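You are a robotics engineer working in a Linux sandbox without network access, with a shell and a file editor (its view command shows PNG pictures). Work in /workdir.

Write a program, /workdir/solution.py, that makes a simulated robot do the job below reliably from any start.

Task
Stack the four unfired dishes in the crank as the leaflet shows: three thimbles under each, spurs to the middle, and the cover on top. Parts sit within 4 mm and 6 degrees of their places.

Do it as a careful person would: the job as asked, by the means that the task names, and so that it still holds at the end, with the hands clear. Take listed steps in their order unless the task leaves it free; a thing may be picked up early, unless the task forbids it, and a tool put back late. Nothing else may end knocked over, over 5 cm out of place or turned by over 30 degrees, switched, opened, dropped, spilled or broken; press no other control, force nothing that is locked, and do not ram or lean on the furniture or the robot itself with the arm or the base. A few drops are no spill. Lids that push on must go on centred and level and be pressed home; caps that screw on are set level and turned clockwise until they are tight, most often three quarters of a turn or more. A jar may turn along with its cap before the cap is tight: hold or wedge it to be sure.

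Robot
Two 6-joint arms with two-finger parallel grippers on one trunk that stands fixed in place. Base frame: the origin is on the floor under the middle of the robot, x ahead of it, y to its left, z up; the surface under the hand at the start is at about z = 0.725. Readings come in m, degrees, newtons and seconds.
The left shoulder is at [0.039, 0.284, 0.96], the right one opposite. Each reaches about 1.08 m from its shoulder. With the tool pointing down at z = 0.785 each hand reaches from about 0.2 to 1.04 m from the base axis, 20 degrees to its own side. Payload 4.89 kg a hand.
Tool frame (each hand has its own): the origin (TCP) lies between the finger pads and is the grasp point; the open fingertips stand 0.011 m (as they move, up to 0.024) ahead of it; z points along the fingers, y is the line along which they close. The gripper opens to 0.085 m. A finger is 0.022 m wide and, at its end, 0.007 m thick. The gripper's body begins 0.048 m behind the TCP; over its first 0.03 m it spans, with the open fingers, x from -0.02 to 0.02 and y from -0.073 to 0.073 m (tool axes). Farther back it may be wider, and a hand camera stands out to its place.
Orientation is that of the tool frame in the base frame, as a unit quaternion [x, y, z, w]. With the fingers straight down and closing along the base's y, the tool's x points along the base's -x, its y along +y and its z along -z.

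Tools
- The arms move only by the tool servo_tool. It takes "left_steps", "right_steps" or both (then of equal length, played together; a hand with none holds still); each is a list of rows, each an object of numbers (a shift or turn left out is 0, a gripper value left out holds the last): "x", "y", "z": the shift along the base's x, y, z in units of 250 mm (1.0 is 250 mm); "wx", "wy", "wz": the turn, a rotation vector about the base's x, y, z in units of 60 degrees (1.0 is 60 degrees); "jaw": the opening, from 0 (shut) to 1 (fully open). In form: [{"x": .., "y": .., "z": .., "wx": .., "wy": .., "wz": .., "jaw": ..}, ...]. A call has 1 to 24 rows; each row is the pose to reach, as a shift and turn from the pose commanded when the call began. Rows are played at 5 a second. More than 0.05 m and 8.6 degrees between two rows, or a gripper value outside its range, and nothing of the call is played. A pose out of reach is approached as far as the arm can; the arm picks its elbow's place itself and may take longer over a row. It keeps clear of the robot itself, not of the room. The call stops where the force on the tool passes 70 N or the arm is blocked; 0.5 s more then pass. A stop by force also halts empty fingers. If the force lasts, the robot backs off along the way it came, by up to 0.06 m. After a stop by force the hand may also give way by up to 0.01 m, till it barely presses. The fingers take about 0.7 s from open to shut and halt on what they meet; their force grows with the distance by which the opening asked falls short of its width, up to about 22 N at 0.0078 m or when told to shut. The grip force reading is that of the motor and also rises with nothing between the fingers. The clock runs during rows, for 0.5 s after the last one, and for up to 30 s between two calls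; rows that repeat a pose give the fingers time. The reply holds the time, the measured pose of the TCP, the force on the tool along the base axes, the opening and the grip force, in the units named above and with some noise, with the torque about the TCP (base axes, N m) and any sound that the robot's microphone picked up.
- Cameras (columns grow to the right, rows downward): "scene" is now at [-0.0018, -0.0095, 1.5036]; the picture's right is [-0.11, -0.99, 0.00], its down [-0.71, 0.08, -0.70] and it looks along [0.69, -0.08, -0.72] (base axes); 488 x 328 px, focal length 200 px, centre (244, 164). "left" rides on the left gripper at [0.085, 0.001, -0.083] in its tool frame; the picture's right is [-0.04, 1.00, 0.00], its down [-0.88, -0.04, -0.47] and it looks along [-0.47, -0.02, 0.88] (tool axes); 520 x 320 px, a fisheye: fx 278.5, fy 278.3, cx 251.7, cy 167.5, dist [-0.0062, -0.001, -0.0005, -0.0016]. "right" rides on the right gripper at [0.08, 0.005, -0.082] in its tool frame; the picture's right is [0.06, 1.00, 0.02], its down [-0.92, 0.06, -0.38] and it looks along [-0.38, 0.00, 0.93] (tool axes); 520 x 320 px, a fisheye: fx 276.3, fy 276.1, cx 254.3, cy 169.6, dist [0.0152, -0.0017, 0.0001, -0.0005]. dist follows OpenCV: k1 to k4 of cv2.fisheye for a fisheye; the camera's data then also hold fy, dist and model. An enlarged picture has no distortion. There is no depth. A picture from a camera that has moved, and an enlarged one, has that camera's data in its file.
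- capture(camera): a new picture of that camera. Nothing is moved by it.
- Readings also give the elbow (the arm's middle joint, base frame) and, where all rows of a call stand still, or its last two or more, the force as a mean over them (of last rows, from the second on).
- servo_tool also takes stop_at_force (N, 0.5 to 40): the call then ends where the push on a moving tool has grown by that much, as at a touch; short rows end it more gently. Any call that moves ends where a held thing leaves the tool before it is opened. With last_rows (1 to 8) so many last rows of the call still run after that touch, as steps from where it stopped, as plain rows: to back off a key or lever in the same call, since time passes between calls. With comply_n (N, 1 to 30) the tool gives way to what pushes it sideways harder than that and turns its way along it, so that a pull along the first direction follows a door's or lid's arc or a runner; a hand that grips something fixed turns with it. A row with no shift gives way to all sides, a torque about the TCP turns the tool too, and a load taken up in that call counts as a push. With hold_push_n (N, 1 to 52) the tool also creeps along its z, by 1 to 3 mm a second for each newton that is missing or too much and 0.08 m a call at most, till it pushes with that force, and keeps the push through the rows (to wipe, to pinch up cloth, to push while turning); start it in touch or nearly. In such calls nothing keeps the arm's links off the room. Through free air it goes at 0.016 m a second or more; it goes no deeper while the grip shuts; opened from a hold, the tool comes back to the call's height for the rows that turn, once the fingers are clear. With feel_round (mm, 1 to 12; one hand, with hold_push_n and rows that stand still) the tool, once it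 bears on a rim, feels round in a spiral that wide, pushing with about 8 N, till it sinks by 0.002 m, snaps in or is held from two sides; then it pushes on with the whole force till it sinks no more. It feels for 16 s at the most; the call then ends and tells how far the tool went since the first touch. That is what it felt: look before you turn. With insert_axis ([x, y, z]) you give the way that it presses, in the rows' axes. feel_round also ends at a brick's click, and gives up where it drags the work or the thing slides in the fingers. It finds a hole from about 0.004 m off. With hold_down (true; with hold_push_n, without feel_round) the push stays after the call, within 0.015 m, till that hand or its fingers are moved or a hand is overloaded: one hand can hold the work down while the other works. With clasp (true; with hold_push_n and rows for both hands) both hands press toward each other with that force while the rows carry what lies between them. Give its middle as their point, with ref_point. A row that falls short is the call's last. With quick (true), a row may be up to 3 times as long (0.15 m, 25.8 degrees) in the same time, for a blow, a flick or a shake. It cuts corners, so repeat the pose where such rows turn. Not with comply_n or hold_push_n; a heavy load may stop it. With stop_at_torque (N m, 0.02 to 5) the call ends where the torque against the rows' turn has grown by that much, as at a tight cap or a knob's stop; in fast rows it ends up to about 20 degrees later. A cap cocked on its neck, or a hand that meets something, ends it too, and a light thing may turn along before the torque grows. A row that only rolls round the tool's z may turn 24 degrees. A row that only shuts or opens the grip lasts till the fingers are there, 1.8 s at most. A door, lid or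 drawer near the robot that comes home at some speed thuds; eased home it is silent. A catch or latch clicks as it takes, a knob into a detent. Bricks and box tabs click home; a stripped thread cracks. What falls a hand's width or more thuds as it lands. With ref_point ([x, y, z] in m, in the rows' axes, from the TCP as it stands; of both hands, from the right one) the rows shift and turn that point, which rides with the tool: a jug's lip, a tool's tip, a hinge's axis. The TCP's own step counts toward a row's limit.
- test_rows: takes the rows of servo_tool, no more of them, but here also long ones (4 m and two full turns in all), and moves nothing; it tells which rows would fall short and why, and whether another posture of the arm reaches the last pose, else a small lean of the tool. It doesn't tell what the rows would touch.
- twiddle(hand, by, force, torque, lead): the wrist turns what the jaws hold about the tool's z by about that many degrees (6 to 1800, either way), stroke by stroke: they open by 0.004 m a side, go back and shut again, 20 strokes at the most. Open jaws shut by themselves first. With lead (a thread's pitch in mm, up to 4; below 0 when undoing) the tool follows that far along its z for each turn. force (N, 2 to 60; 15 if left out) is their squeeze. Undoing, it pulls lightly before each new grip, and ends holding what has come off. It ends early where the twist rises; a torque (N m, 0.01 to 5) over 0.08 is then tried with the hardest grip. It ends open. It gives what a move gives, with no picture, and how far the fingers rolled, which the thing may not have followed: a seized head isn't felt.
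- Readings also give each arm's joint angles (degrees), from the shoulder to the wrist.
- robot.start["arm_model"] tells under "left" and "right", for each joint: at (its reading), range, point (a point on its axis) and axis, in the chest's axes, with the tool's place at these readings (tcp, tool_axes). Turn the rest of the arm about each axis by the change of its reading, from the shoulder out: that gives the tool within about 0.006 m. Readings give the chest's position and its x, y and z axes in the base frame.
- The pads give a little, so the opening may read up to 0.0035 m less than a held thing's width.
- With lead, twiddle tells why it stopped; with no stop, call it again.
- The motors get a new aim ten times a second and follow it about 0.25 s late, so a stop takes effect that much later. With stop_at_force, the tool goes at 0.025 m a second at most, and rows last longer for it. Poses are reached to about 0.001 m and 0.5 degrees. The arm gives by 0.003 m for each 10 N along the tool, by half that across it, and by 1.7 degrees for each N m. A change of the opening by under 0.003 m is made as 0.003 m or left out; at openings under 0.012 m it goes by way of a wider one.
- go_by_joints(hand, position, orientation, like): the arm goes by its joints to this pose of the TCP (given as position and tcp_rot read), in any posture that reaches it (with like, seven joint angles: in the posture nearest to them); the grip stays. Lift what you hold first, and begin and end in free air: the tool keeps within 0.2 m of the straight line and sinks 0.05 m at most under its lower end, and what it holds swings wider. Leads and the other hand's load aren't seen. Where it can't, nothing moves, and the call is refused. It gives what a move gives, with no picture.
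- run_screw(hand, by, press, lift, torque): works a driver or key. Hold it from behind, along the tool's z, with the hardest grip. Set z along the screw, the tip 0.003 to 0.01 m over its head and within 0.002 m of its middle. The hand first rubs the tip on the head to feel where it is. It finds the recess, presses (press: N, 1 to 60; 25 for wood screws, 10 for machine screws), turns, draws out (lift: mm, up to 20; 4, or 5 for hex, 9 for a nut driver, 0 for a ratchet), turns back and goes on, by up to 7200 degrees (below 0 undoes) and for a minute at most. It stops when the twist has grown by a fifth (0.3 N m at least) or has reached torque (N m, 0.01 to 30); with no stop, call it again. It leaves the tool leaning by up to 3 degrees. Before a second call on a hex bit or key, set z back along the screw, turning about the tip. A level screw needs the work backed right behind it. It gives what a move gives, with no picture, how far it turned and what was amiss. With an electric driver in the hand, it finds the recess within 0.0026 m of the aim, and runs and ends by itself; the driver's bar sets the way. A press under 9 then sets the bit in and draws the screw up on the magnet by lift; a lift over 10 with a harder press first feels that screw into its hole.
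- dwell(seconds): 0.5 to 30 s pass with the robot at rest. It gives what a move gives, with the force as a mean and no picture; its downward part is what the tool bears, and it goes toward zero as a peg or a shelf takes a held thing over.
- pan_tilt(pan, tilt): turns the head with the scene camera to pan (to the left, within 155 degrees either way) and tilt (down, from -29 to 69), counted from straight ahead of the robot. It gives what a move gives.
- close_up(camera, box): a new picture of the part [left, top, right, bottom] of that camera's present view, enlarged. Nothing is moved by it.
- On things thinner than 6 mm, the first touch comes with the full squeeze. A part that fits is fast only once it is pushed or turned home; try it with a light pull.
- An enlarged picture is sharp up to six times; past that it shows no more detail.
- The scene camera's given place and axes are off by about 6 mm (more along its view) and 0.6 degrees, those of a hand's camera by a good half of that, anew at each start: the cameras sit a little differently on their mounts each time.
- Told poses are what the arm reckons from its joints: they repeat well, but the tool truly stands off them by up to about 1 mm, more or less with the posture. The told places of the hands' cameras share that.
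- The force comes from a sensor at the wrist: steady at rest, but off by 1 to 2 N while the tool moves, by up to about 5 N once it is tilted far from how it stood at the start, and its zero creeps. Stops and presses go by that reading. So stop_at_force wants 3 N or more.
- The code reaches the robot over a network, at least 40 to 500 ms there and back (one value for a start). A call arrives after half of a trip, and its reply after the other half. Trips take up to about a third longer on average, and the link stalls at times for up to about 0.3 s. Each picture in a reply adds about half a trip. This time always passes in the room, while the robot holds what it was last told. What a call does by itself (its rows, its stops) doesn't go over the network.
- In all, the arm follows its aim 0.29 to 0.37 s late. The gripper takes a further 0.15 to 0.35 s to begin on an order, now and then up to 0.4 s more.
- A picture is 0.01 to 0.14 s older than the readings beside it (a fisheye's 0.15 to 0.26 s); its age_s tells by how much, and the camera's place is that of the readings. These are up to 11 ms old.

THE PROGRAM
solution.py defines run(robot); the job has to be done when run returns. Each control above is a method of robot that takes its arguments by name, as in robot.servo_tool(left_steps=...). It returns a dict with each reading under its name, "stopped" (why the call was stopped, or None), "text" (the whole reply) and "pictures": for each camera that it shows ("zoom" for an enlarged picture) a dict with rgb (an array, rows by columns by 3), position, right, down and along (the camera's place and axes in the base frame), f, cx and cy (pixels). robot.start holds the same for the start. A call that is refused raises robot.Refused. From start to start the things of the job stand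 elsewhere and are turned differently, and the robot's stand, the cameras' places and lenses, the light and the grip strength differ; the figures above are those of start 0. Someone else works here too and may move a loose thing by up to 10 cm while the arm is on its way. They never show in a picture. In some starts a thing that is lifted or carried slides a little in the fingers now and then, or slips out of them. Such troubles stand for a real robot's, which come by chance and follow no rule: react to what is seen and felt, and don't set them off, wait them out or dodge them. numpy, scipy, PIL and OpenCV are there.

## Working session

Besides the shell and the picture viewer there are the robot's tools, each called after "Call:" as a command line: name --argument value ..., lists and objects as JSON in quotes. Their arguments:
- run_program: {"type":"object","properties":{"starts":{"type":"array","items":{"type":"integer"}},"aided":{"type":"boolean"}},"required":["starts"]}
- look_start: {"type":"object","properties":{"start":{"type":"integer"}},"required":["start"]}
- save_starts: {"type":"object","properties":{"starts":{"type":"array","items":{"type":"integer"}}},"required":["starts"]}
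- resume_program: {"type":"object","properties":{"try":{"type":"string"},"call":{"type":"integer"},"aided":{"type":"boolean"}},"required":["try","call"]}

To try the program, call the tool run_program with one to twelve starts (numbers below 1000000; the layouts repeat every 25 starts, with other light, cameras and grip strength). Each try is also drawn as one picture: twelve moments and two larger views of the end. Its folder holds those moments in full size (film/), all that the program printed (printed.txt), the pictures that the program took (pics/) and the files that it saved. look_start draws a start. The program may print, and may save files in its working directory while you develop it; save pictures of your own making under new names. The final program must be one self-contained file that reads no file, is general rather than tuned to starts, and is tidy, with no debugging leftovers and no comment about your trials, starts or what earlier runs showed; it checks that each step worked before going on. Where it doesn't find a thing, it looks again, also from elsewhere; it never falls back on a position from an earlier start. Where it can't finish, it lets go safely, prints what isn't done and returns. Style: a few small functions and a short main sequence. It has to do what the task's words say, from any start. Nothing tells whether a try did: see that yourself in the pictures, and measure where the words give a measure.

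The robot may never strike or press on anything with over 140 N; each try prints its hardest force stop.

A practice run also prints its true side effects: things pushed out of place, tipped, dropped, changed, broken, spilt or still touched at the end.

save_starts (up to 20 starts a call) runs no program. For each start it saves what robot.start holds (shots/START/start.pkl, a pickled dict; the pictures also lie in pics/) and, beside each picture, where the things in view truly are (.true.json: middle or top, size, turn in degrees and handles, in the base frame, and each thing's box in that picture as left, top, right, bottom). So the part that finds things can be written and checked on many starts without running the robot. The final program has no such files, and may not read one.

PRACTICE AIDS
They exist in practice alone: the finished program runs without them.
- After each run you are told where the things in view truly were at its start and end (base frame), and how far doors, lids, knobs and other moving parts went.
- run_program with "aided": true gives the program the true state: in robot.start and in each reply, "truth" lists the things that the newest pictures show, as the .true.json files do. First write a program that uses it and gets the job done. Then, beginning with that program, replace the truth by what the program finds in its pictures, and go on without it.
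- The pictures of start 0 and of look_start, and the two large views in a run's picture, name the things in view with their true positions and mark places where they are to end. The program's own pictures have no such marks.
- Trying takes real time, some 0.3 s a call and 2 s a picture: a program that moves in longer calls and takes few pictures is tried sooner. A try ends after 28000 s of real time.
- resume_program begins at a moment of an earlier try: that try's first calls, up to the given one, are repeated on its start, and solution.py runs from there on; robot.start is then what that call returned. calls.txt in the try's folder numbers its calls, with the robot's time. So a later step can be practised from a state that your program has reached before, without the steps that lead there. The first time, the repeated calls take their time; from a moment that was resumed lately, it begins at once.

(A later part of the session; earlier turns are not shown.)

Call:
run_program --starts '[13,14,15,16,17,18,19,20,21,22,23,24]'

```text
start 13: the program ran to its end; ended at 1129 s after 496 calls; force stops 0; side effects: none; picture: runs/035_start13/film.png
truly, at the start (base frame, m): crank base middle [0.905, -0.005, 0.736], turned -82.0 degrees; kiln thimble middle [0.729, 0.265, 0.745], turned 76.0 degrees; kiln thimble middle [0.738, 0.047, 0.745], turned 124.0 degrees; kiln thimble middle [0.813, 0.369, 0.745], turned -103.0 degrees; unfired dish middle [0.919, 0.308, 0.735], turned 16.0 degrees; kiln thimble middle [0.775, -0.443, 0.745], turned -6.0 degrees; kiln thimble middle [0.683, 0.383, 0.745], turned 28.0 degrees; kiln thimble middle [0.805, -0.245, 0.745], turned -27.0 degrees; unfired dish middle [0.74, -0.096, 0.735], turned 126.0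 degrees; kiln thimble middle [0.727, 0.161, 0.745], turned -168.0 degrees; kiln thimble middle [0.827, -0.292, 0.745], turned -91.0 degrees; kiln thimble middle [0.968, 0.114, 0.745], turned -146.0 degrees; unfired dish middle [0.938, -0.178, 0.735], turned -13.0 degrees; kiln thimble middle [0.928, -0.435, 0.745], turned -172.0 degrees; kiln thimble middle [0.672, 0.221, 0.745], turned 34.0 degrees; kiln thimble middle [0.889, -0.311, 0.745], turned -84.0 degrees
truly, at the end (base frame, m): crank base middle [0.905, -0.005, 0.736], turned -82.0 degrees; kiln thimble middle [0.868, -0.059, 0.791], turned 69.0 degrees; kiln thimble middle [0.854, 0.037, 0.822], turned -51.0 degrees; kiln thimble middle [0.946, 0.001, 0.822], turned -171.0 degrees; unfired dish middle [0.89, -0.007, 0.755], turned -7.0 degrees; kiln thimble middle [0.868, -0.059, 0.854], turned 69.0 degrees; kiln thimble middle [0.853, 0.037, 0.854], turned -52.0 degrees; unfired dish middle [0.889, -0.007, 0.787], turned 136.0 degrees; kiln thimble middle [0.946, 0.001, 0.791], turned -172.0 degrees; kiln thimble middle [0.946, 0.001, 0.854], turned -172.0 degrees; unfired dish middle [0.89, -0.007, 0.819], turned -6.0 degrees; kiln thimble middle [0.946, 0.001, 0.759], turned -172.0 degrees; kiln thimble middle [0.869, -0.059, 0.822], turned 68.0 degrees; kiln thimble middle [0.854, 0.037, 0.759], turned -52.0 degrees; unfired dish middle [0.889, -0.006, 0.851], turned -102.0 degrees; crank cover middle [0.88, 0.006, 0.879], turned 39.0 degrees
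the right hand did not get there: stopped in row 5 (right hand): the held thing left the tool; the commanded pose is now the measured one; looking again

start 14: the program ran to its end; ended at 1221 s after 459 calls; force stops 0; side effects: none; picture: runs/035_start14/film.png
truly, at the start (base frame, m): crank base middle [0.887, -0.011, 0.734], turned -90.0 degrees; kiln thimble middle [0.739, 0.229, 0.743], turned 89.0 degrees; kiln thimble middle [0.718, -0.114, 0.743], turned 18.0 degrees; kiln thimble middle [0.669, 0.15, 0.743], turned 56.0 degrees; unfired dish middle [0.82, -0.303, 0.733], turned -174.0 degrees; kiln thimble middle [0.727, -0.188, 0.743], turned 101.0 degrees; kiln thimble middle [0.832, 0.401, 0.743], turned 165.0 degrees; kiln thimble middle [0.668, -0.221, 0.743], turned 116.0 degrees; unfired dish middle [0.863, 0.211, 0.733], turned -153.0 degrees; kiln thimble middle [0.795, 0.35, 0.743], turned -169.0 degrees; kiln thimble middle [0.691, -0.332, 0.743], turned 122.0 degrees; kiln thimble middle [0.742, 0.364, 0.743], turned 99.0 degrees; unfired dish middle [0.706, -0.019, 0.733], turned -65.0 degrees; kiln thimble middle [0.652, -0.303, 0.743], turned 39.0 degrees; kiln thimble middle [0.874, 0.288, 0.743], turned 9.0 degrees; kiln thimble middle [1.002, -0.13, 0.743], turned -173.0 degrees
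truly, at the end (base frame, m): crank base middle [0.887, -0.011, 0.734], turned -90.0 degrees; kiln thimble middle [0.845, -0.058, 0.756], turned 61.0 degrees; kiln thimble middle [0.844, 0.037, 0.786], turned -60.0 degrees; kiln thimble middle [0.845, -0.058, 0.786], turned 60.0 degrees; unfired dish middle [0.872, -0.012, 0.753], turned -160.0 degrees; kiln thimble middle [0.927, -0.011, 0.786], turned 180.0 degrees; kiln thimble middle [0.844, 0.036, 0.847], turned -59.0 degrees; kiln thimble middle [0.926, -0.011, 0.817], turned -180.0 degrees; unfired dish middle [0.872, -0.011, 0.783], turned -167.0 degrees; kiln thimble middle [0.927, -0.011, 0.847], turned -180.0 degrees; kiln thimble middle [0.844, 0.037, 0.817], turned -59.0 degrees; kiln thimble middle [0.846, -0.058, 0.847], turned 60.0 degrees; unfired dish middle [0.873, -0.011, 0.813], turned -66.0 degrees; kiln thimble middle [0.845, -0.058, 0.817], turned 61.0 degrees; kiln thimble middle [0.844, 0.037, 0.756], turned -60.0 degrees; kiln thimble middle [0.926, -0.011, 0.756], turned -180.0 degrees

start 15: the program ran to its end; ended at 1035 s after 461 calls; force stops 0; side effects: none; picture: runs/035_start15/film.png
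truly, at the start (base frame, m): crank base middle [0.894, -0.109, 0.744], turned 88.0 degrees; kiln thimble middle [0.629, 0.067, 0.753], turned -50.0 degrees; kiln thimble middle [0.679, -0.31, 0.753], turned 143.0 degrees; kiln thimble middle [0.711, 0.126, 0.753], turned -56.0 degrees; unfired dish middle [0.893, 0.277, 0.743], turned 83.0 degrees; kiln thimble middle [0.672, -0.233, 0.753], turned 15.0 degrees; kiln thimble middle [0.731, 0.341, 0.753], turned 6.0 degrees; kiln thimble middle [0.647, -0.352, 0.753], turned 29.0 degrees; unfired dish middle [0.955, 0.079, 0.743], turned -37.0 degrees; kiln thimble middle [0.815, 0.084, 0.753], turned -40.0 degrees; kiln thimble middle [0.761, -0.289, 0.753], turned 90.0 degrees; kiln thimble middle [0.636, 0.185, 0.753], turned -140.0 degrees; unfired dish middle [0.703, -0.067, 0.743], turned 109.0 degrees; kiln thimble middle [0.732, -0.36, 0.753], turned 145.0 degrees; kiln thimble middle [0.793, 0.13, 0.753], turned -23.0 degrees; kiln thimble middle [0.633, -0.427, 0.753], turned 82.0 degrees
truly, at the end (base frame, m): crank base middle [0.894, -0.109, 0.744], turned 88.0 degrees; kiln thimble middle [0.94, -0.061, 0.767], turned -122.0 degrees; kiln thimble middle [0.937, -0.159, 0.862], turned 119.0 degrees; kiln thimble middle [0.94, -0.061, 0.83], turned -121.0 degrees; unfired dish middle [0.91, -0.11, 0.764], turned 66.0 degrees; kiln thimble middle [0.854, -0.108, 0.767], turned -1.0 degrees; kiln thimble middle [0.854, -0.108, 0.799], turned -2.0 degrees; kiln thimble middle [0.854, -0.108, 0.83], turned -1.0 degrees; unfired dish middle [0.91, -0.109, 0.795], turned -56.0 degrees; kiln thimble middle [0.94, -0.061, 0.862], turned -122.0 degrees; kiln thimble middle [0.938, -0.16, 0.799], turned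 119.0 degrees; kiln thimble middle [0.94, -0.061, 0.799], turned -122.0 degrees; unfired dish middle [0.91, -0.109, 0.827], turned 104.0 degrees; kiln thimble middle [0.937, -0.159, 0.83], turned 119.0 degrees; kiln thimble middle [0.855, -0.107, 0.862], turned -1.0 degrees; kiln thimble middle [0.937, -0.16, 0.767], turned 119.0 degrees

start 16: the program ran to its end; ended at 1244 s after 517 calls; force stops 0; side effects: none; picture: runs/035_start16/film.png
truly, at the start (base frame, m): crank base middle [0.861, 0.105, 0.73], turned -103.0 degrees; kiln thimble middle [0.754, 0.358, 0.739], turned -94.0 degrees; kiln thimble middle [0.647, -0.095, 0.739], turned 40.0 degrees; kiln thimble middle [0.771, 0.503, 0.739], turned -172.0 degrees; unfired dish middle [0.858, -0.063, 0.728], turned -30.0 degrees; kiln thimble middle [0.811, -0.205, 0.739], turned 32.0 degrees; kiln thimble middle [0.658, 0.458, 0.739], turned -148.0 degrees; kiln thimble middle [0.756, -0.273, 0.739], turned -178.0 degrees; unfired dish middle [1.014, -0.231, 0.728], turned 148.0 degrees; kiln thimble middle [0.694, 0.237, 0.739], turned 40.0 degrees; kiln thimble middle [0.774, -0.059, 0.739], turned 129.0 degrees; kiln thimble middle [0.795, 0.381, 0.739], turned -123.0 degrees; unfired dish middle [0.893, 0.289, 0.728], turned -135.0 degrees; kiln thimble middle [0.828, -0.317, 0.739], turned 145.0 degrees; kiln thimble middle [0.949, 0.423, 0.739], turned -75.0 degrees; kiln thimble middle [0.641, -0.311, 0.739], turned 60.0 degrees
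truly, at the end (base frame, m): crank base middle [0.861, 0.105, 0.73], turned -103.0 degrees; kiln thimble middle [0.829, 0.163, 0.816], turned -73.0 degrees; kiln thimble middle [0.807, 0.066, 0.752], turned 47.0 degrees; kiln thimble middle [0.83, 0.163, 0.848], turned -73.0 degrees; unfired dish middle [0.845, 0.108, 0.749], turned -25.0 degrees; kiln thimble middle [0.807, 0.066, 0.784], turned 47.0 degrees; kiln thimble middle [0.901, 0.096, 0.784], turned 168.0 degrees; kiln thimble middle [0.808, 0.067, 0.848], turned 47.0 degrees; unfired dish middle [0.846, 0.109, 0.781], turned 164.0 degrees; kiln thimble middle [0.808, 0.066, 0.816], turned 47.0 degrees; kiln thimble middle [0.902, 0.096, 0.816], turned 167.0 degrees; kiln thimble middle [0.829, 0.164, 0.784], turned -72.0 degrees; unfired dish middle [0.846, 0.108, 0.813], turned -147.0 degrees; kiln thimble middle [0.901, 0.096, 0.753], turned 167.0 degrees; kiln thimble middle [0.829, 0.164, 0.753], turned -72.0 degrees; kiln thimble middle [0.902, 0.096, 0.848], turned 166.0 degrees
the thimble is not where it was; looking again
the right hand did not get there: stopped in row 6 (right hand): the held thing left the tool; the commanded pose is now the measured one; looking again

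start 17: the program ran to its end; ended at 1119 s after 482 calls; force stops 0; side effects: none; picture: runs/035_start17/film.png
truly, at the start (base frame, m): crank base middle [0.874, 0.015, 0.744], turned 149.0 degrees; kiln thimble middle [0.748, 0.137, 0.752], turned -107.0 degrees; kiln thimble middle [0.652, -0.202, 0.752], turned -30.0 degrees; kiln thimble middle [0.653, 0.133, 0.752], turned -77.0 degrees; unfired dish middle [0.91, -0.368, 0.742], turned -2.0 degrees; kiln thimble middle [0.801, -0.181, 0.752], turned -37.0 degrees; kiln thimble middle [0.993, 0.14, 0.752], turned -68.0 degrees; kiln thimble middle [0.658, -0.287, 0.752], turned 117.0 degrees; unfired dish middle [0.909, -0.217, 0.742], turned 139.0 degrees; kiln thimble middle [0.814, 0.186, 0.752], turned -130.0 degrees; kiln thimble middle [0.747, -0.141, 0.752], turned 22.0 degrees; kiln thimble middle [0.618, 0.232, 0.752], turned 127.0 degrees; unfired dish middle [0.91, 0.206, 0.742], turned 29.0 degrees; kiln thimble middle [0.746, -0.475, 0.752], turned -128.0 degrees; kiln thimble middle [1.007, 0.272, 0.752], turned 3.0 degrees; kiln thimble middle [0.781, -0.278, 0.752], turned 172.0 degrees
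truly, at the end (base frame, m): crank base middle [0.874, 0.015, 0.744], turned 149.0 degrees; kiln thimble middle [0.855, 0.079, 0.83], turned -61.0 degrees; kiln thimble middle [0.853, -0.02, 0.83], turned 59.0 degrees; kiln thimble middle [0.855, 0.079, 0.798], turned -61.0 degrees; unfired dish middle [0.882, 0.029, 0.763], turned 26.0 degrees; kiln thimble middle [0.853, -0.02, 0.798], turned 58.0 degrees; kiln thimble middle [0.939, 0.027, 0.766], turned 179.0 degrees; kiln thimble middle [0.938, 0.027, 0.798], turned 178.0 degrees; unfired dish middle [0.882, 0.028, 0.794], turned 152.0 degrees; kiln thimble middle [0.855, 0.079, 0.861], turned -61.0 degrees; kiln thimble middle [0.853, -0.02, 0.766], turned 59.0 degrees; kiln thimble middle [0.938, 0.028, 0.83], turned 179.0 degrees; unfired dish middle [0.882, 0.03, 0.826], turned 13.0 degrees; kiln thimble middle [0.853, -0.02, 0.861], turned 58.0 degrees; kiln thimble middle [0.855, 0.079, 0.766], turned -61.0 degrees; kiln thimble middle [0.938, 0.028, 0.861], turned 179.0 degrees

start 18: the program ran to its end; ended at 1431 s after 568 calls; force stops 0; side effects: none; picture: runs/035_start18/film.png
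truly, at the start (base frame, m): crank base middle [0.848, -0.062, 0.74], turned -88.0 degrees; kiln thimble middle [0.801, 0.084, 0.749], turned 91.0 degrees; kiln thimble middle [0.725, -0.267, 0.749], turned 158.0 degrees; kiln thimble middle [0.623, 0.07, 0.749], turned 56.0 degrees; unfired dish middle [0.922, 0.153, 0.739], turned -87.0 degrees; kiln thimble middle [0.866, -0.334, 0.749], turned 152.0 degrees; kiln thimble middle [0.761, 0.054, 0.749], turned -26.0 degrees; kiln thimble middle [0.64, -0.407, 0.749], turned -113.0 degrees; unfired dish middle [0.985, -0.437, 0.739], turned -91.0 degrees; kiln thimble middle [0.624, 0.144, 0.749], turned 95.0 degrees; kiln thimble middle [0.709, -0.198, 0.749], turned 44.0 degrees; kiln thimble middle [0.653, 0.313, 0.749], turned 157.0 degrees; unfired dish middle [0.791, 0.303, 0.739], turned 106.0 degrees; kiln thimble middle [0.734, -0.459, 0.749], turned 66.0 degrees; kiln thimble middle [0.752, 0.152, 0.749], turned 101.0 degrees; kiln thimble middle [0.77, -0.246, 0.749], turned 92.0 degrees
truly, at the end (base frame, m): crank base middle [0.848, -0.062, 0.74], turned -88.0 degrees; kiln thimble middle [0.802, -0.015, 0.762], turned -58.0 degrees; kiln thimble middle [0.803, -0.015, 0.856], turned -58.0 degrees; kiln thimble middle [0.888, -0.06, 0.825], turned -178.0 degrees; unfired dish middle [0.832, -0.063, 0.759], turned -102.0 degrees; kiln thimble middle [0.888, -0.06, 0.762], turned -178.0 degrees; kiln thimble middle [0.802, -0.015, 0.794], turned -58.0 degrees; kiln thimble middle [0.888, -0.06, 0.794], turned -179.0 degrees; unfired dish middle [0.832, -0.062, 0.79], turned -58.0 degrees; kiln thimble middle [0.806, -0.112, 0.762], turned 62.0 degrees; kiln thimble middle [0.806, -0.112, 0.794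], turned 62.0 degrees; kiln thimble middle [0.805, -0.112, 0.856], turned 62.0 degrees; unfired dish middle [0.833, -0.063, 0.821], turned 78.0 degrees; kiln thimble middle [0.803, -0.014, 0.825], turned -58.0 degrees; kiln thimble middle [0.806, -0.112, 0.825], turned 62.0 degrees; kiln thimble middle [0.888, -0.06, 0.856], turned -178.0 degrees
the thimble is not where it was; looking again
the thimble does not go home; looking again

start 19: the program ran to its end; ended at 1032 s after 444 calls; force stops 0; side effects: none; picture: runs/035_start19/film.png
truly, at the start (base frame, m): crank base middle [0.825, -0.197, 0.735], turned -101.0 degrees; kiln thimble middle [0.676, 0.169, 0.743], turned -124.0 degrees; kiln thimble middle [0.606, -0.425, 0.743], turned -44.0 degrees; kiln thimble middle [0.714, -0.067, 0.743], turned 92.0 degrees; unfired dish middle [0.69, -0.175, 0.734], turned 164.0 degrees; kiln thimble middle [0.632, -0.353, 0.743], turned 174.0 degrees; kiln thimble middle [0.821, -0.067, 0.743], turned -94.0 degrees; kiln thimble middle [0.675, -0.449, 0.743], turned -110.0 degrees; unfired dish middle [0.862, 0.223, 0.734], turned 69.0 degrees; kiln thimble middle [0.77, 0.103, 0.743], turned 114.0 degrees; kiln thimble middle [0.986, -0.25, 0.743], turned 62.0 degrees; kiln thimble middle [0.736, 0.019, 0.743], turned 155.0 degrees; unfired dish middle [0.939, 0.023, 0.734], turned 85.0 degrees; kiln thimble middle [0.837, -0.568, 0.743], turned 179.0 degrees; kiln thimble middle [0.748, -0.053, 0.743], turned -87.0 degrees; kiln thimble middle [0.76, -0.489, 0.743], turned 62.0 degrees
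truly, at the end (base frame, m): crank base middle [0.825, -0.197, 0.735], turned -101.0 degrees; kiln thimble middle [0.863, -0.205, 0.815], turned 169.0 degrees; kiln thimble middle [0.792, -0.144, 0.815], turned -71.0 degrees; kiln thimble middle [0.775, -0.236, 0.845], turned 49.0 degrees; unfired dish middle [0.81, -0.195, 0.753], turned 166.0 degrees; kiln thimble middle [0.863, -0.205, 0.845], turned 170.0 degrees; kiln thimble middle [0.792, -0.144, 0.786], turned -70.0 degrees; unfired dish middle [0.809, -0.196, 0.783], turned 43.0 degrees; kiln thimble middle [0.776, -0.236, 0.786], turned 49.0 degrees; kiln thimble middle [0.862, -0.205, 0.786], turned 170.0 degrees; unfired dish middle [0.809, -0.194, 0.812], turned 76.0 degrees; kiln thimble middle [0.862, -0.205, 0.756], turned 169.0 degrees; kiln thimble middle [0.793, -0.144, 0.845], turned -70.0 degrees; kiln thimble middle [0.776, -0.236, 0.815], turned 49.0 degrees; unfired dish middle [0.811, -0.194, 0.842], turned -172.0 degrees; crank cover middle [0.825, -0.198, 0.869], turned -101.0 degrees

start 20: the program ran to its end; ended at 1068 s after 453 calls; force stops 0; side effects: none; picture: runs/035_start20/film.png
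truly, at the start (base frame, m): crank base middle [0.895, 0.0, 0.73], turned -92.0 degrees; kiln thimble middle [0.777, 0.143, 0.739], turned 98.0 degrees; kiln thimble middle [0.7, -0.343, 0.739], turned -154.0 degrees; kiln thimble middle [0.813, 0.209, 0.739], turned -42.0 degrees; unfired dish middle [0.912, 0.17, 0.729], turned 166.0 degrees; kiln thimble middle [0.774, -0.215, 0.739], turned -81.0 degrees; kiln thimble middle [0.682, 0.22, 0.739], turned 156.0 degrees; kiln thimble middle [0.663, -0.155, 0.739], turned -175.0 degrees; unfired dish middle [0.94, 0.297, 0.729], turned -178.0 degrees; kiln thimble middle [0.754, 0.324, 0.739], turned -143.0 degrees; kiln thimble middle [0.699, -0.38, 0.739], turned 167.0 degrees; kiln thimble middle [0.841, 0.411, 0.739], turned -40.0 degrees; unfired dish middle [1.044, -0.352, 0.729], turned -123.0 degrees; kiln thimble middle [0.86, -0.232, 0.739], turned -139.0 degrees; kiln thimble middle [0.611, 0.17, 0.739], turned -130.0 degrees; kiln thimble middle [0.796, -0.329, 0.739], turned 174.0 degrees
truly, at the end (base frame, m): crank base middle [0.895, 0.0, 0.73], turned -92.0 degrees; kiln thimble middle [0.852, -0.046, 0.752], turned 58.0 degrees; kiln thimble middle [0.856, 0.047, 0.841], turned -63.0 degrees; kiln thimble middle [0.856, 0.047, 0.811], turned -62.0 degrees; unfired dish middle [0.881, 0.0, 0.748], turned 145.0 degrees; kiln thimble middle [0.855, 0.047, 0.752], turned -62.0 degrees; kiln thimble middle [0.852, -0.046, 0.811], turned 58.0 degrees; kiln thimble middle [0.934, -0.002, 0.781], turned 178.0 degrees; unfired dish middle [0.881, 0.0, 0.778], turned 165.0 degrees; kiln thimble middle [0.933, -0.001, 0.841], turned 178.0 degrees; kiln thimble middle [0.852, -0.046, 0.841], turned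 57.0 degrees; kiln thimble middle [0.856, 0.047, 0.781], turned -61.0 degrees; unfired dish middle [0.88, 0.0, 0.808], turned -95.0 degrees; kiln thimble middle [0.934, -0.002, 0.752], turned 178.0 degrees; kiln thimble middle [0.852, -0.046, 0.781], turned 58.0 degrees; kiln thimble middle [0.933, -0.002, 0.811], turned 178.0 degrees

start 21: the program ran to its end; ended at 1071 s after 506 calls; force stops 0; side effects: none; picture: runs/035_start21/film.png
truly, at the start (base frame, m): crank base middle [0.902, 0.016, 0.737], turned -85.0 degrees; kiln thimble middle [0.732, 0.11, 0.746], turned -40.0 degrees; kiln thimble middle [0.954, -0.335, 0.746], turned 50.0 degrees; kiln thimble middle [0.642, 0.109, 0.746], turned -85.0 degrees; unfired dish middle [0.843, 0.423, 0.736], turned 123.0 degrees; kiln thimble middle [0.725, -0.267, 0.746], turned -9.0 degrees; kiln thimble middle [0.714, 0.228, 0.746], turned 112.0 degrees; kiln thimble middle [0.84, -0.379, 0.746], turned 35.0 degrees; unfired dish middle [0.845, 0.207, 0.736], turned -164.0 degrees; kiln thimble middle [0.619, 0.341, 0.746], turned -179.0 degrees; kiln thimble middle [0.777, -0.118, 0.746], turned -146.0 degrees; kiln thimble middle [0.967, 0.24, 0.746], turned -132.0 degrees; unfired dish middle [0.844, -0.293, 0.736], turned 87.0 degrees; kiln thimble middle [0.726, -0.162, 0.746], turned 175.0 degrees; kiln thimble middle [0.652, 0.222, 0.746], turned 148.0 degrees; kiln thimble middle [0.799, -0.194, 0.746], turned -78.0 degrees
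truly, at the end (base frame, m): crank base middle [0.902, 0.016, 0.737], turned -86.0 degrees; kiln thimble middle [0.863, -0.036, 0.791], turned 64.0 degrees; kiln thimble middle [0.855, 0.061, 0.76], turned -56.0 degrees; kiln thimble middle [0.855, 0.061, 0.822], turned -56.0 degrees; unfired dish middle [0.888, 0.015, 0.756], turned 96.0 degrees; kiln thimble middle [0.856, 0.06, 0.853], turned -56.0 degrees; kiln thimble middle [0.863, -0.036, 0.822], turned 64.0 degrees; kiln thimble middle [0.863, -0.036, 0.76], turned 64.0 degrees; unfired dish middle [0.887, 0.015, 0.788], turned -171.0 degrees; kiln thimble middle [0.942, 0.019, 0.853], turned -175.0 degrees; kiln thimble middle [0.942, 0.019, 0.822], turned -176.0 degrees; kiln thimble middle [0.942, 0.019, 0.76], turned -176.0 degrees; unfired dish middle [0.886, 0.015, 0.819], turned 109.0 degrees; kiln thimble middle [0.942, 0.019, 0.791], turned -176.0 degrees; kiln thimble middle [0.863, -0.036, 0.853], turned 65.0 degrees; kiln thimble middle [0.855, 0.061, 0.791], turned -55.0 degrees
the thimble is not where it was; looking again

start 22: the program ran to its end; ended at 1134 s after 473 calls; force stops 0; side effects: none; picture: runs/035_start22/film.png
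truly, at the start (base frame, m): crank base middle [0.871, 0.071, 0.744], turned -71.0 degrees; kiln thimble middle [0.676, 0.457, 0.752], turned 65.0 degrees; kiln thimble middle [0.651, -0.037, 0.752], turned 24.0 degrees; kiln thimble middle [0.697, 0.232, 0.752], turned -130.0 degrees; unfired dish middle [0.958, -0.324, 0.742], turned -70.0 degrees; kiln thimble middle [0.699, -0.274, 0.752], turned 180.0 degrees; kiln thimble middle [0.812, 0.496, 0.752], turned -178.0 degrees; kiln thimble middle [0.67, -0.22, 0.752], turned -75.0 degrees; unfired dish middle [0.76, 0.337, 0.742], turned 18.0 degrees; kiln thimble middle [0.633, 0.349, 0.752], turned -21.0 degrees; kiln thimble middle [0.678, -0.118, 0.752], turned 63.0 degrees; kiln thimble middle [0.762, 0.218, 0.752], turned -83.0 degrees; unfired dish middle [0.889, -0.14, 0.742], turned -85.0 degrees; kiln thimble middle [0.731, -0.118, 0.752], turned 99.0 degrees; kiln thimble middle [0.898, 0.401, 0.752], turned -32.0 degrees; kiln thimble middle [0.772, -0.023, 0.752], turned -168.0 degrees
truly, at the end (base frame, m): crank base middle [0.871, 0.07, 0.744], turned -71.0 degrees; kiln thimble middle [0.907, 0.083, 0.857], turned -161.0 degrees; kiln thimble middle [0.845, 0.012, 0.826], turned 79.0 degrees; kiln thimble middle [0.908, 0.083, 0.796], turned -161.0 degrees; unfired dish middle [0.856, 0.065, 0.762], turned -37.0 degrees; kiln thimble middle [0.908, 0.083, 0.826], turned -162.0 degrees; kiln thimble middle [0.846, 0.012, 0.857], turned 79.0 degrees; kiln thimble middle [0.815, 0.101, 0.796], turned -41.0 degrees; unfired dish middle [0.857, 0.065, 0.792], turned -11.0 degrees; kiln thimble middle [0.815, 0.101, 0.765], turned -42.0 degrees; kiln thimble middle [0.845, 0.012, 0.765],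 turned 78.0 degrees; kiln thimble middle [0.815, 0.1, 0.826], turned -41.0 degrees; unfired dish middle [0.855, 0.065, 0.823], turned -66.0 degrees; kiln thimble middle [0.845, 0.012, 0.796], turned 79.0 degrees; kiln thimble middle [0.908, 0.083, 0.765], turned -161.0 degrees; kiln thimble middle [0.815, 0.1, 0.857], turned -42.0 degrees
the dish is not where it was; looking again

start 23: the program ran to its end; ended at 1019 s after 456 calls; force stops 0; side effects: none; picture: runs/035_start23/film.png
truly, at the start (base frame, m): crank base middle [0.896, 0.029, 0.737], turned -74.0 degrees; kiln thimble middle [0.8, 0.117, 0.746], turned -171.0 degrees; kiln thimble middle [0.807, -0.248, 0.746], turned -156.0 degrees; kiln thimble middle [0.773, 0.339, 0.746], turned 106.0 degrees; unfired dish middle [1.038, -0.279, 0.736], turned -175.0 degrees; kiln thimble middle [0.863, -0.223, 0.746], turned -106.0 degrees; kiln thimble middle [0.697, 0.131, 0.746], turned -6.0 degrees; kiln thimble middle [0.693, -0.221, 0.746], turned 58.0 degrees; unfired dish middle [0.937, -0.141, 0.736], turned -66.0 degrees; kiln thimble middle [0.696, 0.06, 0.746], turned 168.0 degrees; kiln thimble middle [0.71, -0.345, 0.746], turned 31.0 degrees; kiln thimble middle [0.676, 0.386, 0.746], turned 152.0 degrees; unfired dish middle [0.915, 0.383, 0.736], turned 93.0 degrees; kiln thimble middle [1.019, -0.442, 0.746], turned -4.0 degrees; kiln thimble middle [0.736, 0.297, 0.746], turned -2.0 degrees; kiln thimble middle [0.808, -0.379, 0.746], turned 132.0 degrees
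truly, at the end (base frame, m): crank base middle [0.896, 0.029, 0.737], turned -74.0 degrees; kiln thimble middle [0.867, -0.03, 0.855], turned 76.0 degrees; kiln thimble middle [0.936, 0.04, 0.792], turned -164.0 degrees; kiln thimble middle [0.867, -0.03, 0.823], turned 76.0 degrees; unfired dish middle [0.88, 0.025, 0.756], turned -129.0 degrees; kiln thimble middle [0.935, 0.04, 0.76], turned -164.0 degrees; kiln thimble middle [0.84, 0.064, 0.792], turned -44.0 degrees; kiln thimble middle [0.867, -0.031, 0.76], turned 76.0 degrees; unfired dish middle [0.881, 0.025, 0.788], turned -50.0 degrees; kiln thimble middle [0.935, 0.039, 0.855], turned -163.0 degrees; kiln thimble middle [0.867, -0.03, 0.792], turned 76.0 degrees; kiln thimble middle [0.84, 0.064, 0.855], turned -44.0 degrees; unfired dish middle [0.881, 0.025, 0.82], turned 62.0 degrees; kiln thimble middle [0.839, 0.064, 0.76], turned -44.0 degrees; kiln thimble middle [0.84, 0.064, 0.823], turned -44.0 degrees; kiln thimble middle [0.935, 0.04, 0.823], turned -163.0 degrees

start 24: the program ran to its end; ended at 1304 s after 533 calls; force stops 0; side effects: none; picture: runs/035_start24/film.png
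truly, at the start (base frame, m): crank base middle [0.907, -0.101, 0.735], turned -99.0 degrees; kiln thimble middle [0.668, 0.239, 0.744], turned 19.0 degrees; kiln thimble middle [0.733, -0.395, 0.744], turned -149.0 degrees; kiln thimble middle [0.842, 0.271, 0.744], turned 31.0 degrees; unfired dish middle [0.936, 0.264, 0.734], turned 21.0 degrees; kiln thimble middle [0.74, -0.322, 0.744], turned -156.0 degrees; kiln thimble middle [0.729, 0.149, 0.744], turned 157.0 degrees; kiln thimble middle [0.615, -0.436, 0.744], turned 50.0 degrees; unfired dish middle [0.86, -0.369, 0.734], turned -171.0 degrees; kiln thimble middle [0.912, 0.367, 0.744], turned 97.0 degrees; kiln thimble middle [0.657, -0.345, 0.744], turned -102.0 degrees; kiln thimble middle [0.658, 0.3, 0.744], turned 77.0 degrees; unfired dish middle [0.911, 0.073, 0.734], turned -96.0 degrees; kiln thimble middle [0.781, -0.182, 0.744], turned 136.0 degrees; kiln thimble middle [0.772, 0.065, 0.744], turned 49.0 degrees; kiln thimble middle [0.633, -0.276, 0.744], turned 166.0 degrees
truly, at the end (base frame, m): crank base middle [0.907, -0.101, 0.735], turned -99.0 degrees; kiln thimble middle [0.873, -0.048, 0.846], turned -70.0 degrees; kiln thimble middle [0.873, -0.048, 0.787], turned -70.0 degrees; kiln thimble middle [0.859, -0.14, 0.846], turned 51.0 degrees; unfired dish middle [0.894, -0.098, 0.753], turned -20.0 degrees; kiln thimble middle [0.945, -0.107, 0.787], turned 170.0 degrees; kiln thimble middle [0.945, -0.107, 0.816], turned 171.0 degrees; kiln thimble middle [0.859, -0.139, 0.787], turned 50.0 degrees; unfired dish middle [0.893, -0.098, 0.783], turned -154.0 degrees; kiln thimble middle [0.873, -0.048, 0.816], turned -70.0 degrees; kiln thimble middle [0.873, -0.048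, 0.757], turned -69.0 degrees; kiln thimble middle [0.859, -0.139, 0.816], turned 51.0 degrees; unfired dish middle [0.893, -0.098, 0.813], turned -88.0 degrees; kiln thimble middle [0.945, -0.106, 0.846], turned 171.0 degrees; kiln thimble middle [0.858, -0.14, 0.757], turned 50.0 degrees; kiln thimble middle [0.945, -0.107, 0.757], turned 171.0 degrees
the right hand did not get there: stopped in row 7 (right hand): the held thing left the tool; the commanded pose is now the measured one; looking again
```

```bash
cd /workdir && cat dev/chk.py; python3 dev/chk.py runs/035_start{13,14,15,16,17,18} && cp v/d.png v/d1.png; python3 dev/chk.py runs/035_start{19,20,21,22,23,24} && cp v/d.png v/d2.png; python3 -c "
from PIL import Image
for n in ('d1','d2'):
    im=Image.open(f'v/{n}.png'); print(im.size)
"; for s in 13 14 15 16 17 18 19 20 21 22 23 24; do echo == $s; cat runs/035_start$s/printed.txt | cut -c1-200; done; ls runs/035_start13
```

```text
"""chk.py RUN... : leaflet, the dishes as seen after seating, the last picture -> v/d.png"""
import sys,glob,json,os,numpy as np,cv2
from PIL import Image
rows=[]
for run in sys.argv[1:]:
    calls=[l.split()[-1] for l in open(f'runs/{run}/calls.txt')]
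    fs=[f for f in sorted(glob.glob(f'runs/{run}/pics/*.png'),key=lambda f:int(os.path.basename(f).split('_')[0])) if 'zoom' in f]
    idx=[i for i,c in enumerate(calls) if c=='close_up']; assert len(idx)==len(fs),(len(idx),len(fs))
    F=dict(zip(idx,fs)); J=lambda i:json.load(open(F[i][:-3]+'json')); I=lambda i:np.array(Image.open(F[i]).convert('RGB'))
    caps=[i for i,c in enumerate(calls) if c=='capture']; tiles=[i for i in range(caps[1]+1,caps[2]) if i in F]
    def K(j): return np.array([[j['f'],0,j['cx']],[0,j['f'],j['cy']],[0,0,1]])@np.array([j['right'],j['down'],j['along']])
    a=np.mean([np.linalg.solve(K(J(i)),[244,164,1]) for i in tiles],0); a/=np.linalg.norm(a); r=np.cross(a,[0,0,1]); r/=np.linalg.norm(r)
    T=K(dict(f=900,cx=250,cy=125,right=r,down=np.cross(a,r),along=a)); pan=np.zeros((250,500,3),np.uint8)
    for i in tiles: pan=np.maximum(pan,cv2.warpPerspective(I(i),T@np.linalg.inv(K(J(i))),(500,250)))
    g=[i for i in idx if all(i+k in F for k in range(4)) and i-1 not in F and i+4 not in F and J(i)['position'][2]<1.4]
    d=[i for i in g if J(i)['f']<0.8*J(i+1)['f'] and calls[i-5:i].count('close_up')+calls[i-6:i-5].count('close_up')<=1 and any(0<i-k<=16 for k in g if J(k)['f']<J(i)['f']*0.8)]
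    d=(d+[idx[-1]]*4)[:4]+[idx[-1]]
    row=np.hstack([pan]+[np.pad(cv2.resize(I(i),(190,190)),((30,30),(0,0),(0,0))) for i in d]); cv2.putText(row,run,(510,22),0,0.7,(255,255,0),2); rows.append(row)
Image.fromarray(np.vstack(rows)).save('v/d.png')
== 13
the right hand did not get there: stopped in row 5 (right hand): the held thing left the tool; the commanded pose is now the measured one; looking again
== 14
== 15
== 16
the thimble is not where it was; looking again
the right hand did not get there: stopped in row 6 (right hand): the held thing left the tool; the commanded pose is now the measured one; looking again
== 17
== 18
the thimble is not where it was; looking again
the thimble does not go home; looking again
== 19
== 20
== 21
the thimble is not where it was; looking again
== 22
the dish is not where it was; looking again
== 23
== 24
the right hand did not get there: stopped in row 7 (right hand): the held thing left the tool; the commanded pose is now the measured one; looking again
calls.txt
film
film.png
pics
printed.txt
solution.pyTraceback (most recent call last):
  File "/workdir/dev/chk.py", line 6, in <module>
    calls=[l.split()[-1] for l in open(f'runs/{run}/calls.txt')]
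                                  ~~~~^^^^^^^^^^^^^^^^^^^^^^^^^
FileNotFoundError: [Errno 2] No such file or directory: 'runs/runs/035_start13/calls.txt'
Traceback (most recent call last):
  File "/workdir/dev/chk.py", line 6, in <module>
    calls=[l.split()[-1] for l in open(f'runs/{run}/calls.txt')]
                                  ~~~~^^^^^^^^^^^^^^^^^^^^^^^^^
FileNotFoundError: [Errno 2] No such file or directory: 'runs/runs/035_start19/calls.txt'
Traceback (most recent call last):
  File "<string>", line 4, in <module>
    im=Image.open(f'v/{n}.png'); print(im.size)
FileNotFoundError: [Errno 2] No such file or directory: 'v/d1.png'
```

```bash
cd /workdir && python3 dev/chk.py 035_start{13,14,15,16,17,18} && cp v/d.png v/d1.png; python3 dev/chk.py 035_start{19,20,21,22,23,24} && cp v/d.png v/d2.png; python3 -c "
from PIL import Image
for n in ('d1','d2'):
    im=Image.open(f'v/{n}.png'); print(im.size)
"
```

```text
(1450, 1500)
(1450, 1500)
```

View /workdir/v/d1.png

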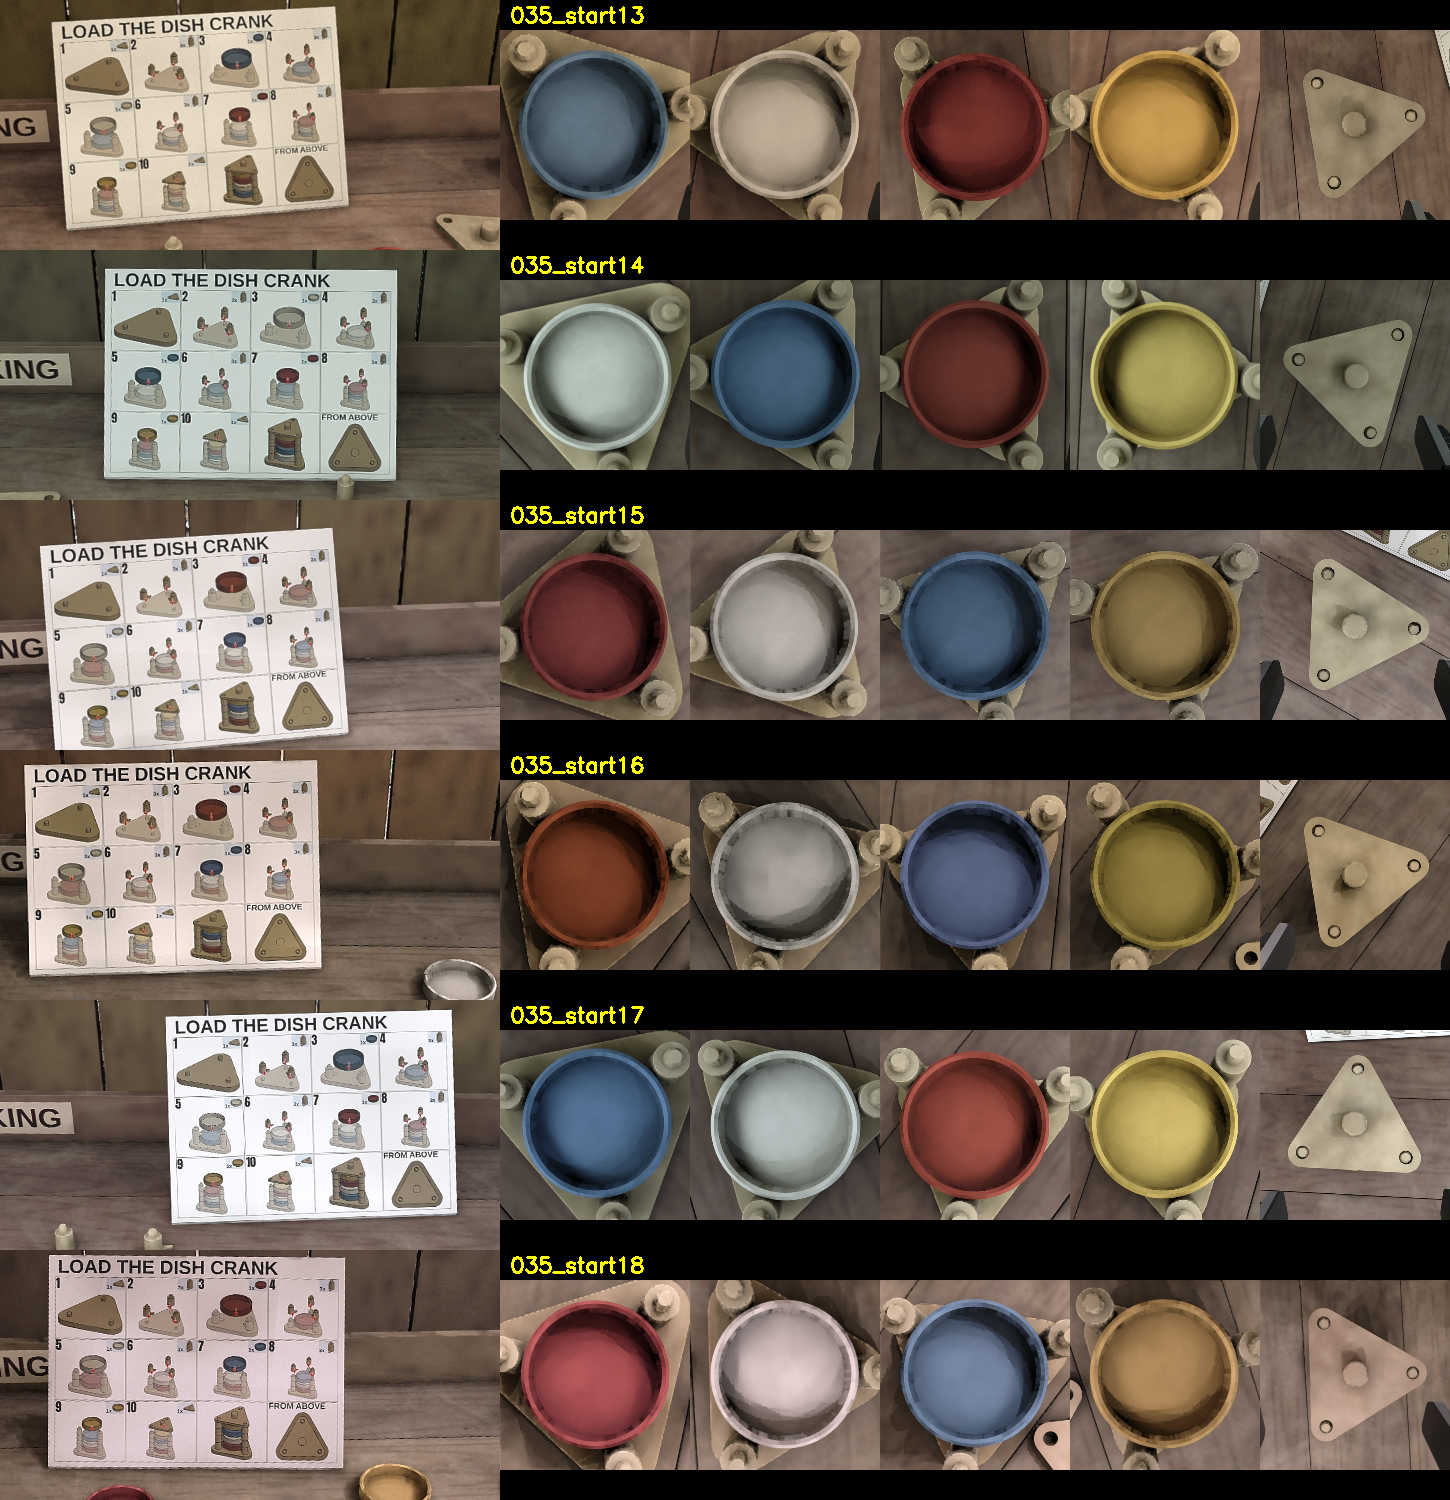

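View /workdir/v/d2.png

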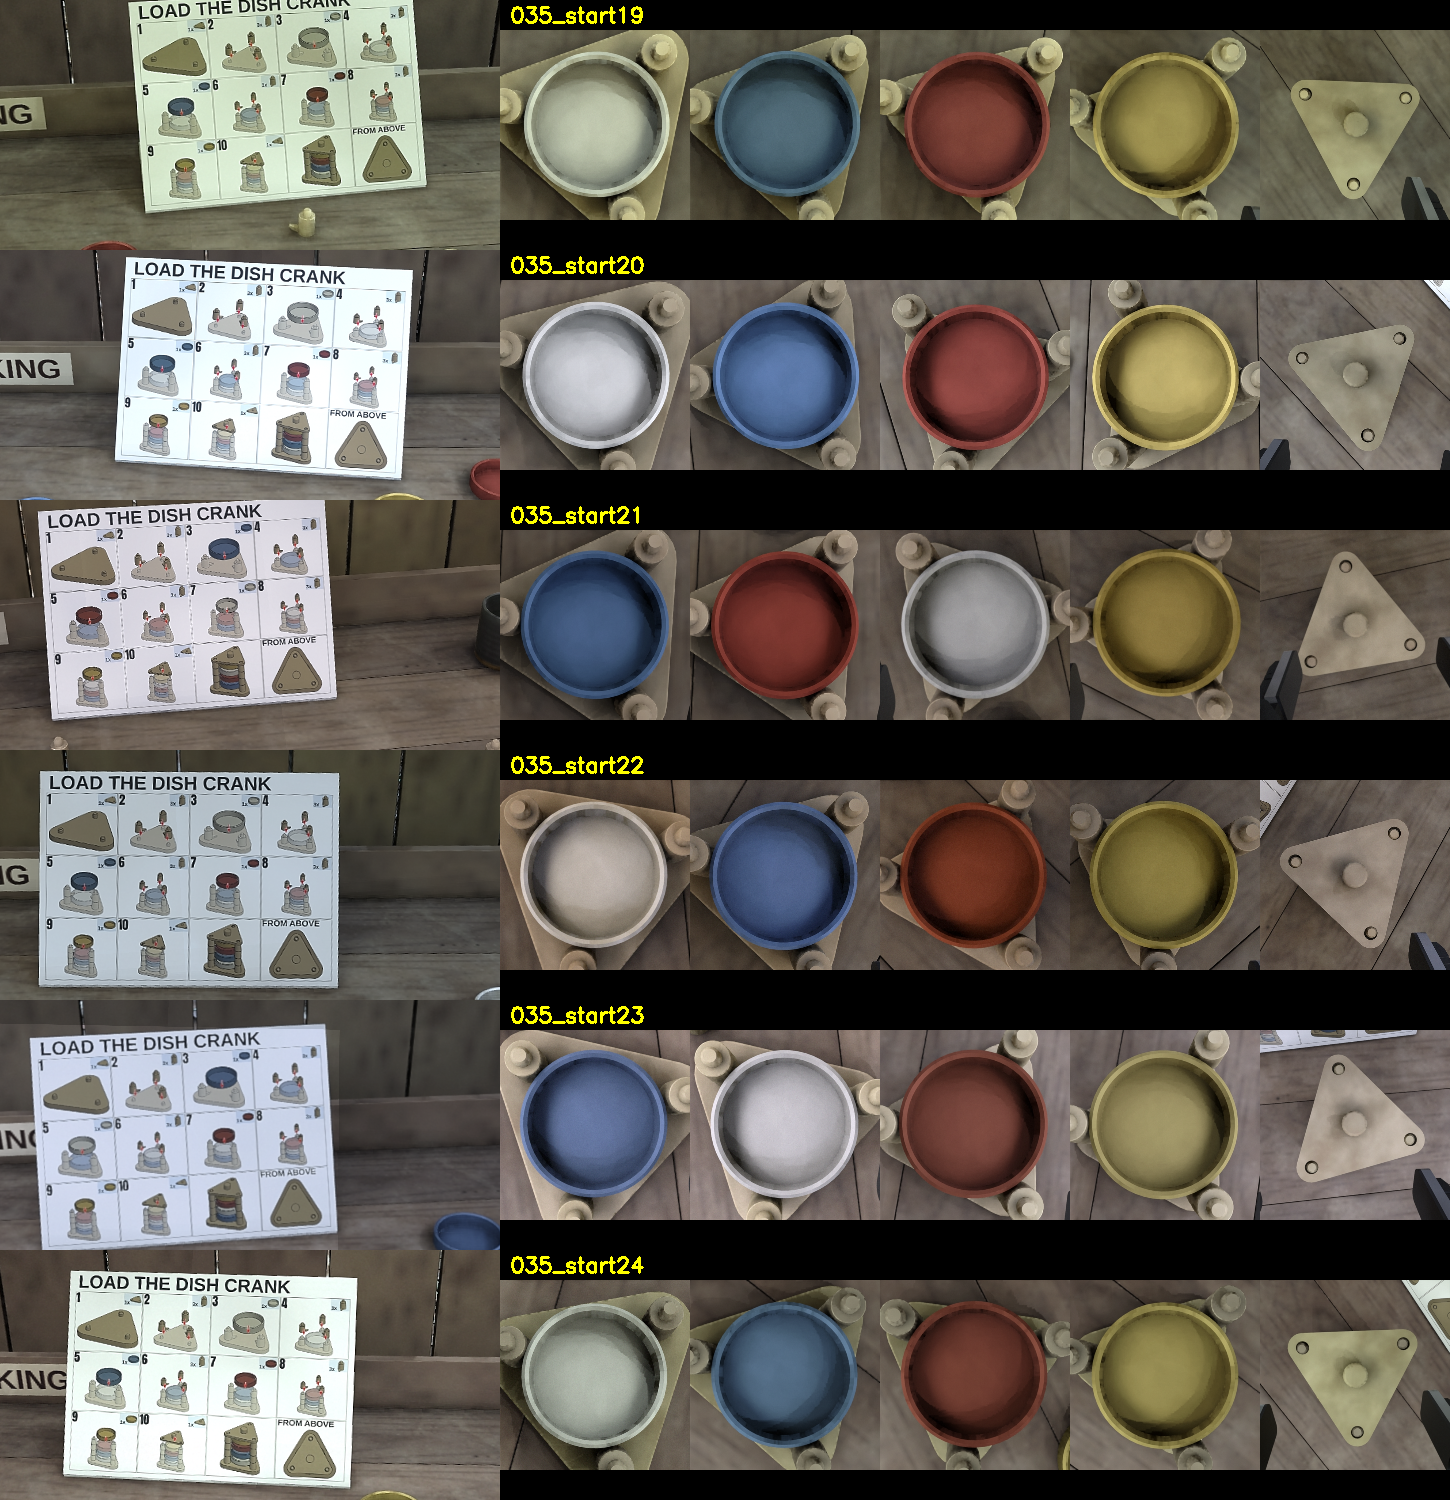

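```bash
cd /workdir && ls runs/035_start13/film; python3 - <<'E'
from PIL import Image
import glob
for f in sorted(glob.glob('runs/035_start13/film/*'))[-4:]: print(f, Image.open(f).size)
print(Image.open('runs/035_start13/film.png').size)
E
head -5 runs/035_start13/calls.txt; cat dev/case.py | head -40
```

```text
00_0s.png
01_49s.png
02_116s.png
03_147s.png
04_207s.png
05_263s.png
06_375s.png
07_479s.png
08_644s.png
09_802s.png
10_1041s.png
11_1129s.png
runs/035_start13/film/08_644s.png (640, 400)
runs/035_start13/film/09_802s.png (640, 400)
runs/035_start13/film/10_1041s.png (640, 400)
runs/035_start13/film/11_1129s.png (640, 400)
(1280, 1000)
1 0.1 s close_up
2 0.7 s close_up
3 6.4 s servo_tool
4 11.9 s servo_tool
5 14.0 s servo_tool
"""case.py RUN CALL... [-v]: picture and overlay -> v/d.png"""
import sys,pickle
sys.path.insert(0,'dev')
from replay import *
M=module(None,True); R=Fake(sys.argv[1])
tiles=[]; cases={c['call']:c for c in pickle.load(open(f'runs/{sys.argv[1]}/cases.pkl','rb'))[0]}
for n in [int(a) for a in sys.argv[2:] if a.isdigit()]:
    rgb=np.array(Image.open(R.files.get((n-1,'zoom')) or R.files[n-1,'scene']).convert('RGB'))
    if n in cases:
        c=cases[n]; pic=M.Picture(rgb,*c['cam']); sh,g,span,slack,hide=c['args']; g=list(g.astype(float))
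        if '-v' in sys.argv:
            for p,s in M.match(pic,sh,g,span,8,hide):
                q,t=M.fit(pic,sh,p,slack,hide); print(n,'%.2f'%s,p[:3,3]*1000,yaw(p),'-> %.2f'%t,q[:3,3]*1000,yaw(q))
        rgb=draw(M,pic,sh,c['pose'],hide)
    tiles.append(cv2.resize(rgb,(420,420)))
while len(tiles)>3 and len(tiles)%3: tiles.append(tiles[0]*0)
Image.fromarray(np.vstack([np.hstack(tiles[i:i+3]) for i in range(0,len(tiles),3)])).save('v/d.png')
```

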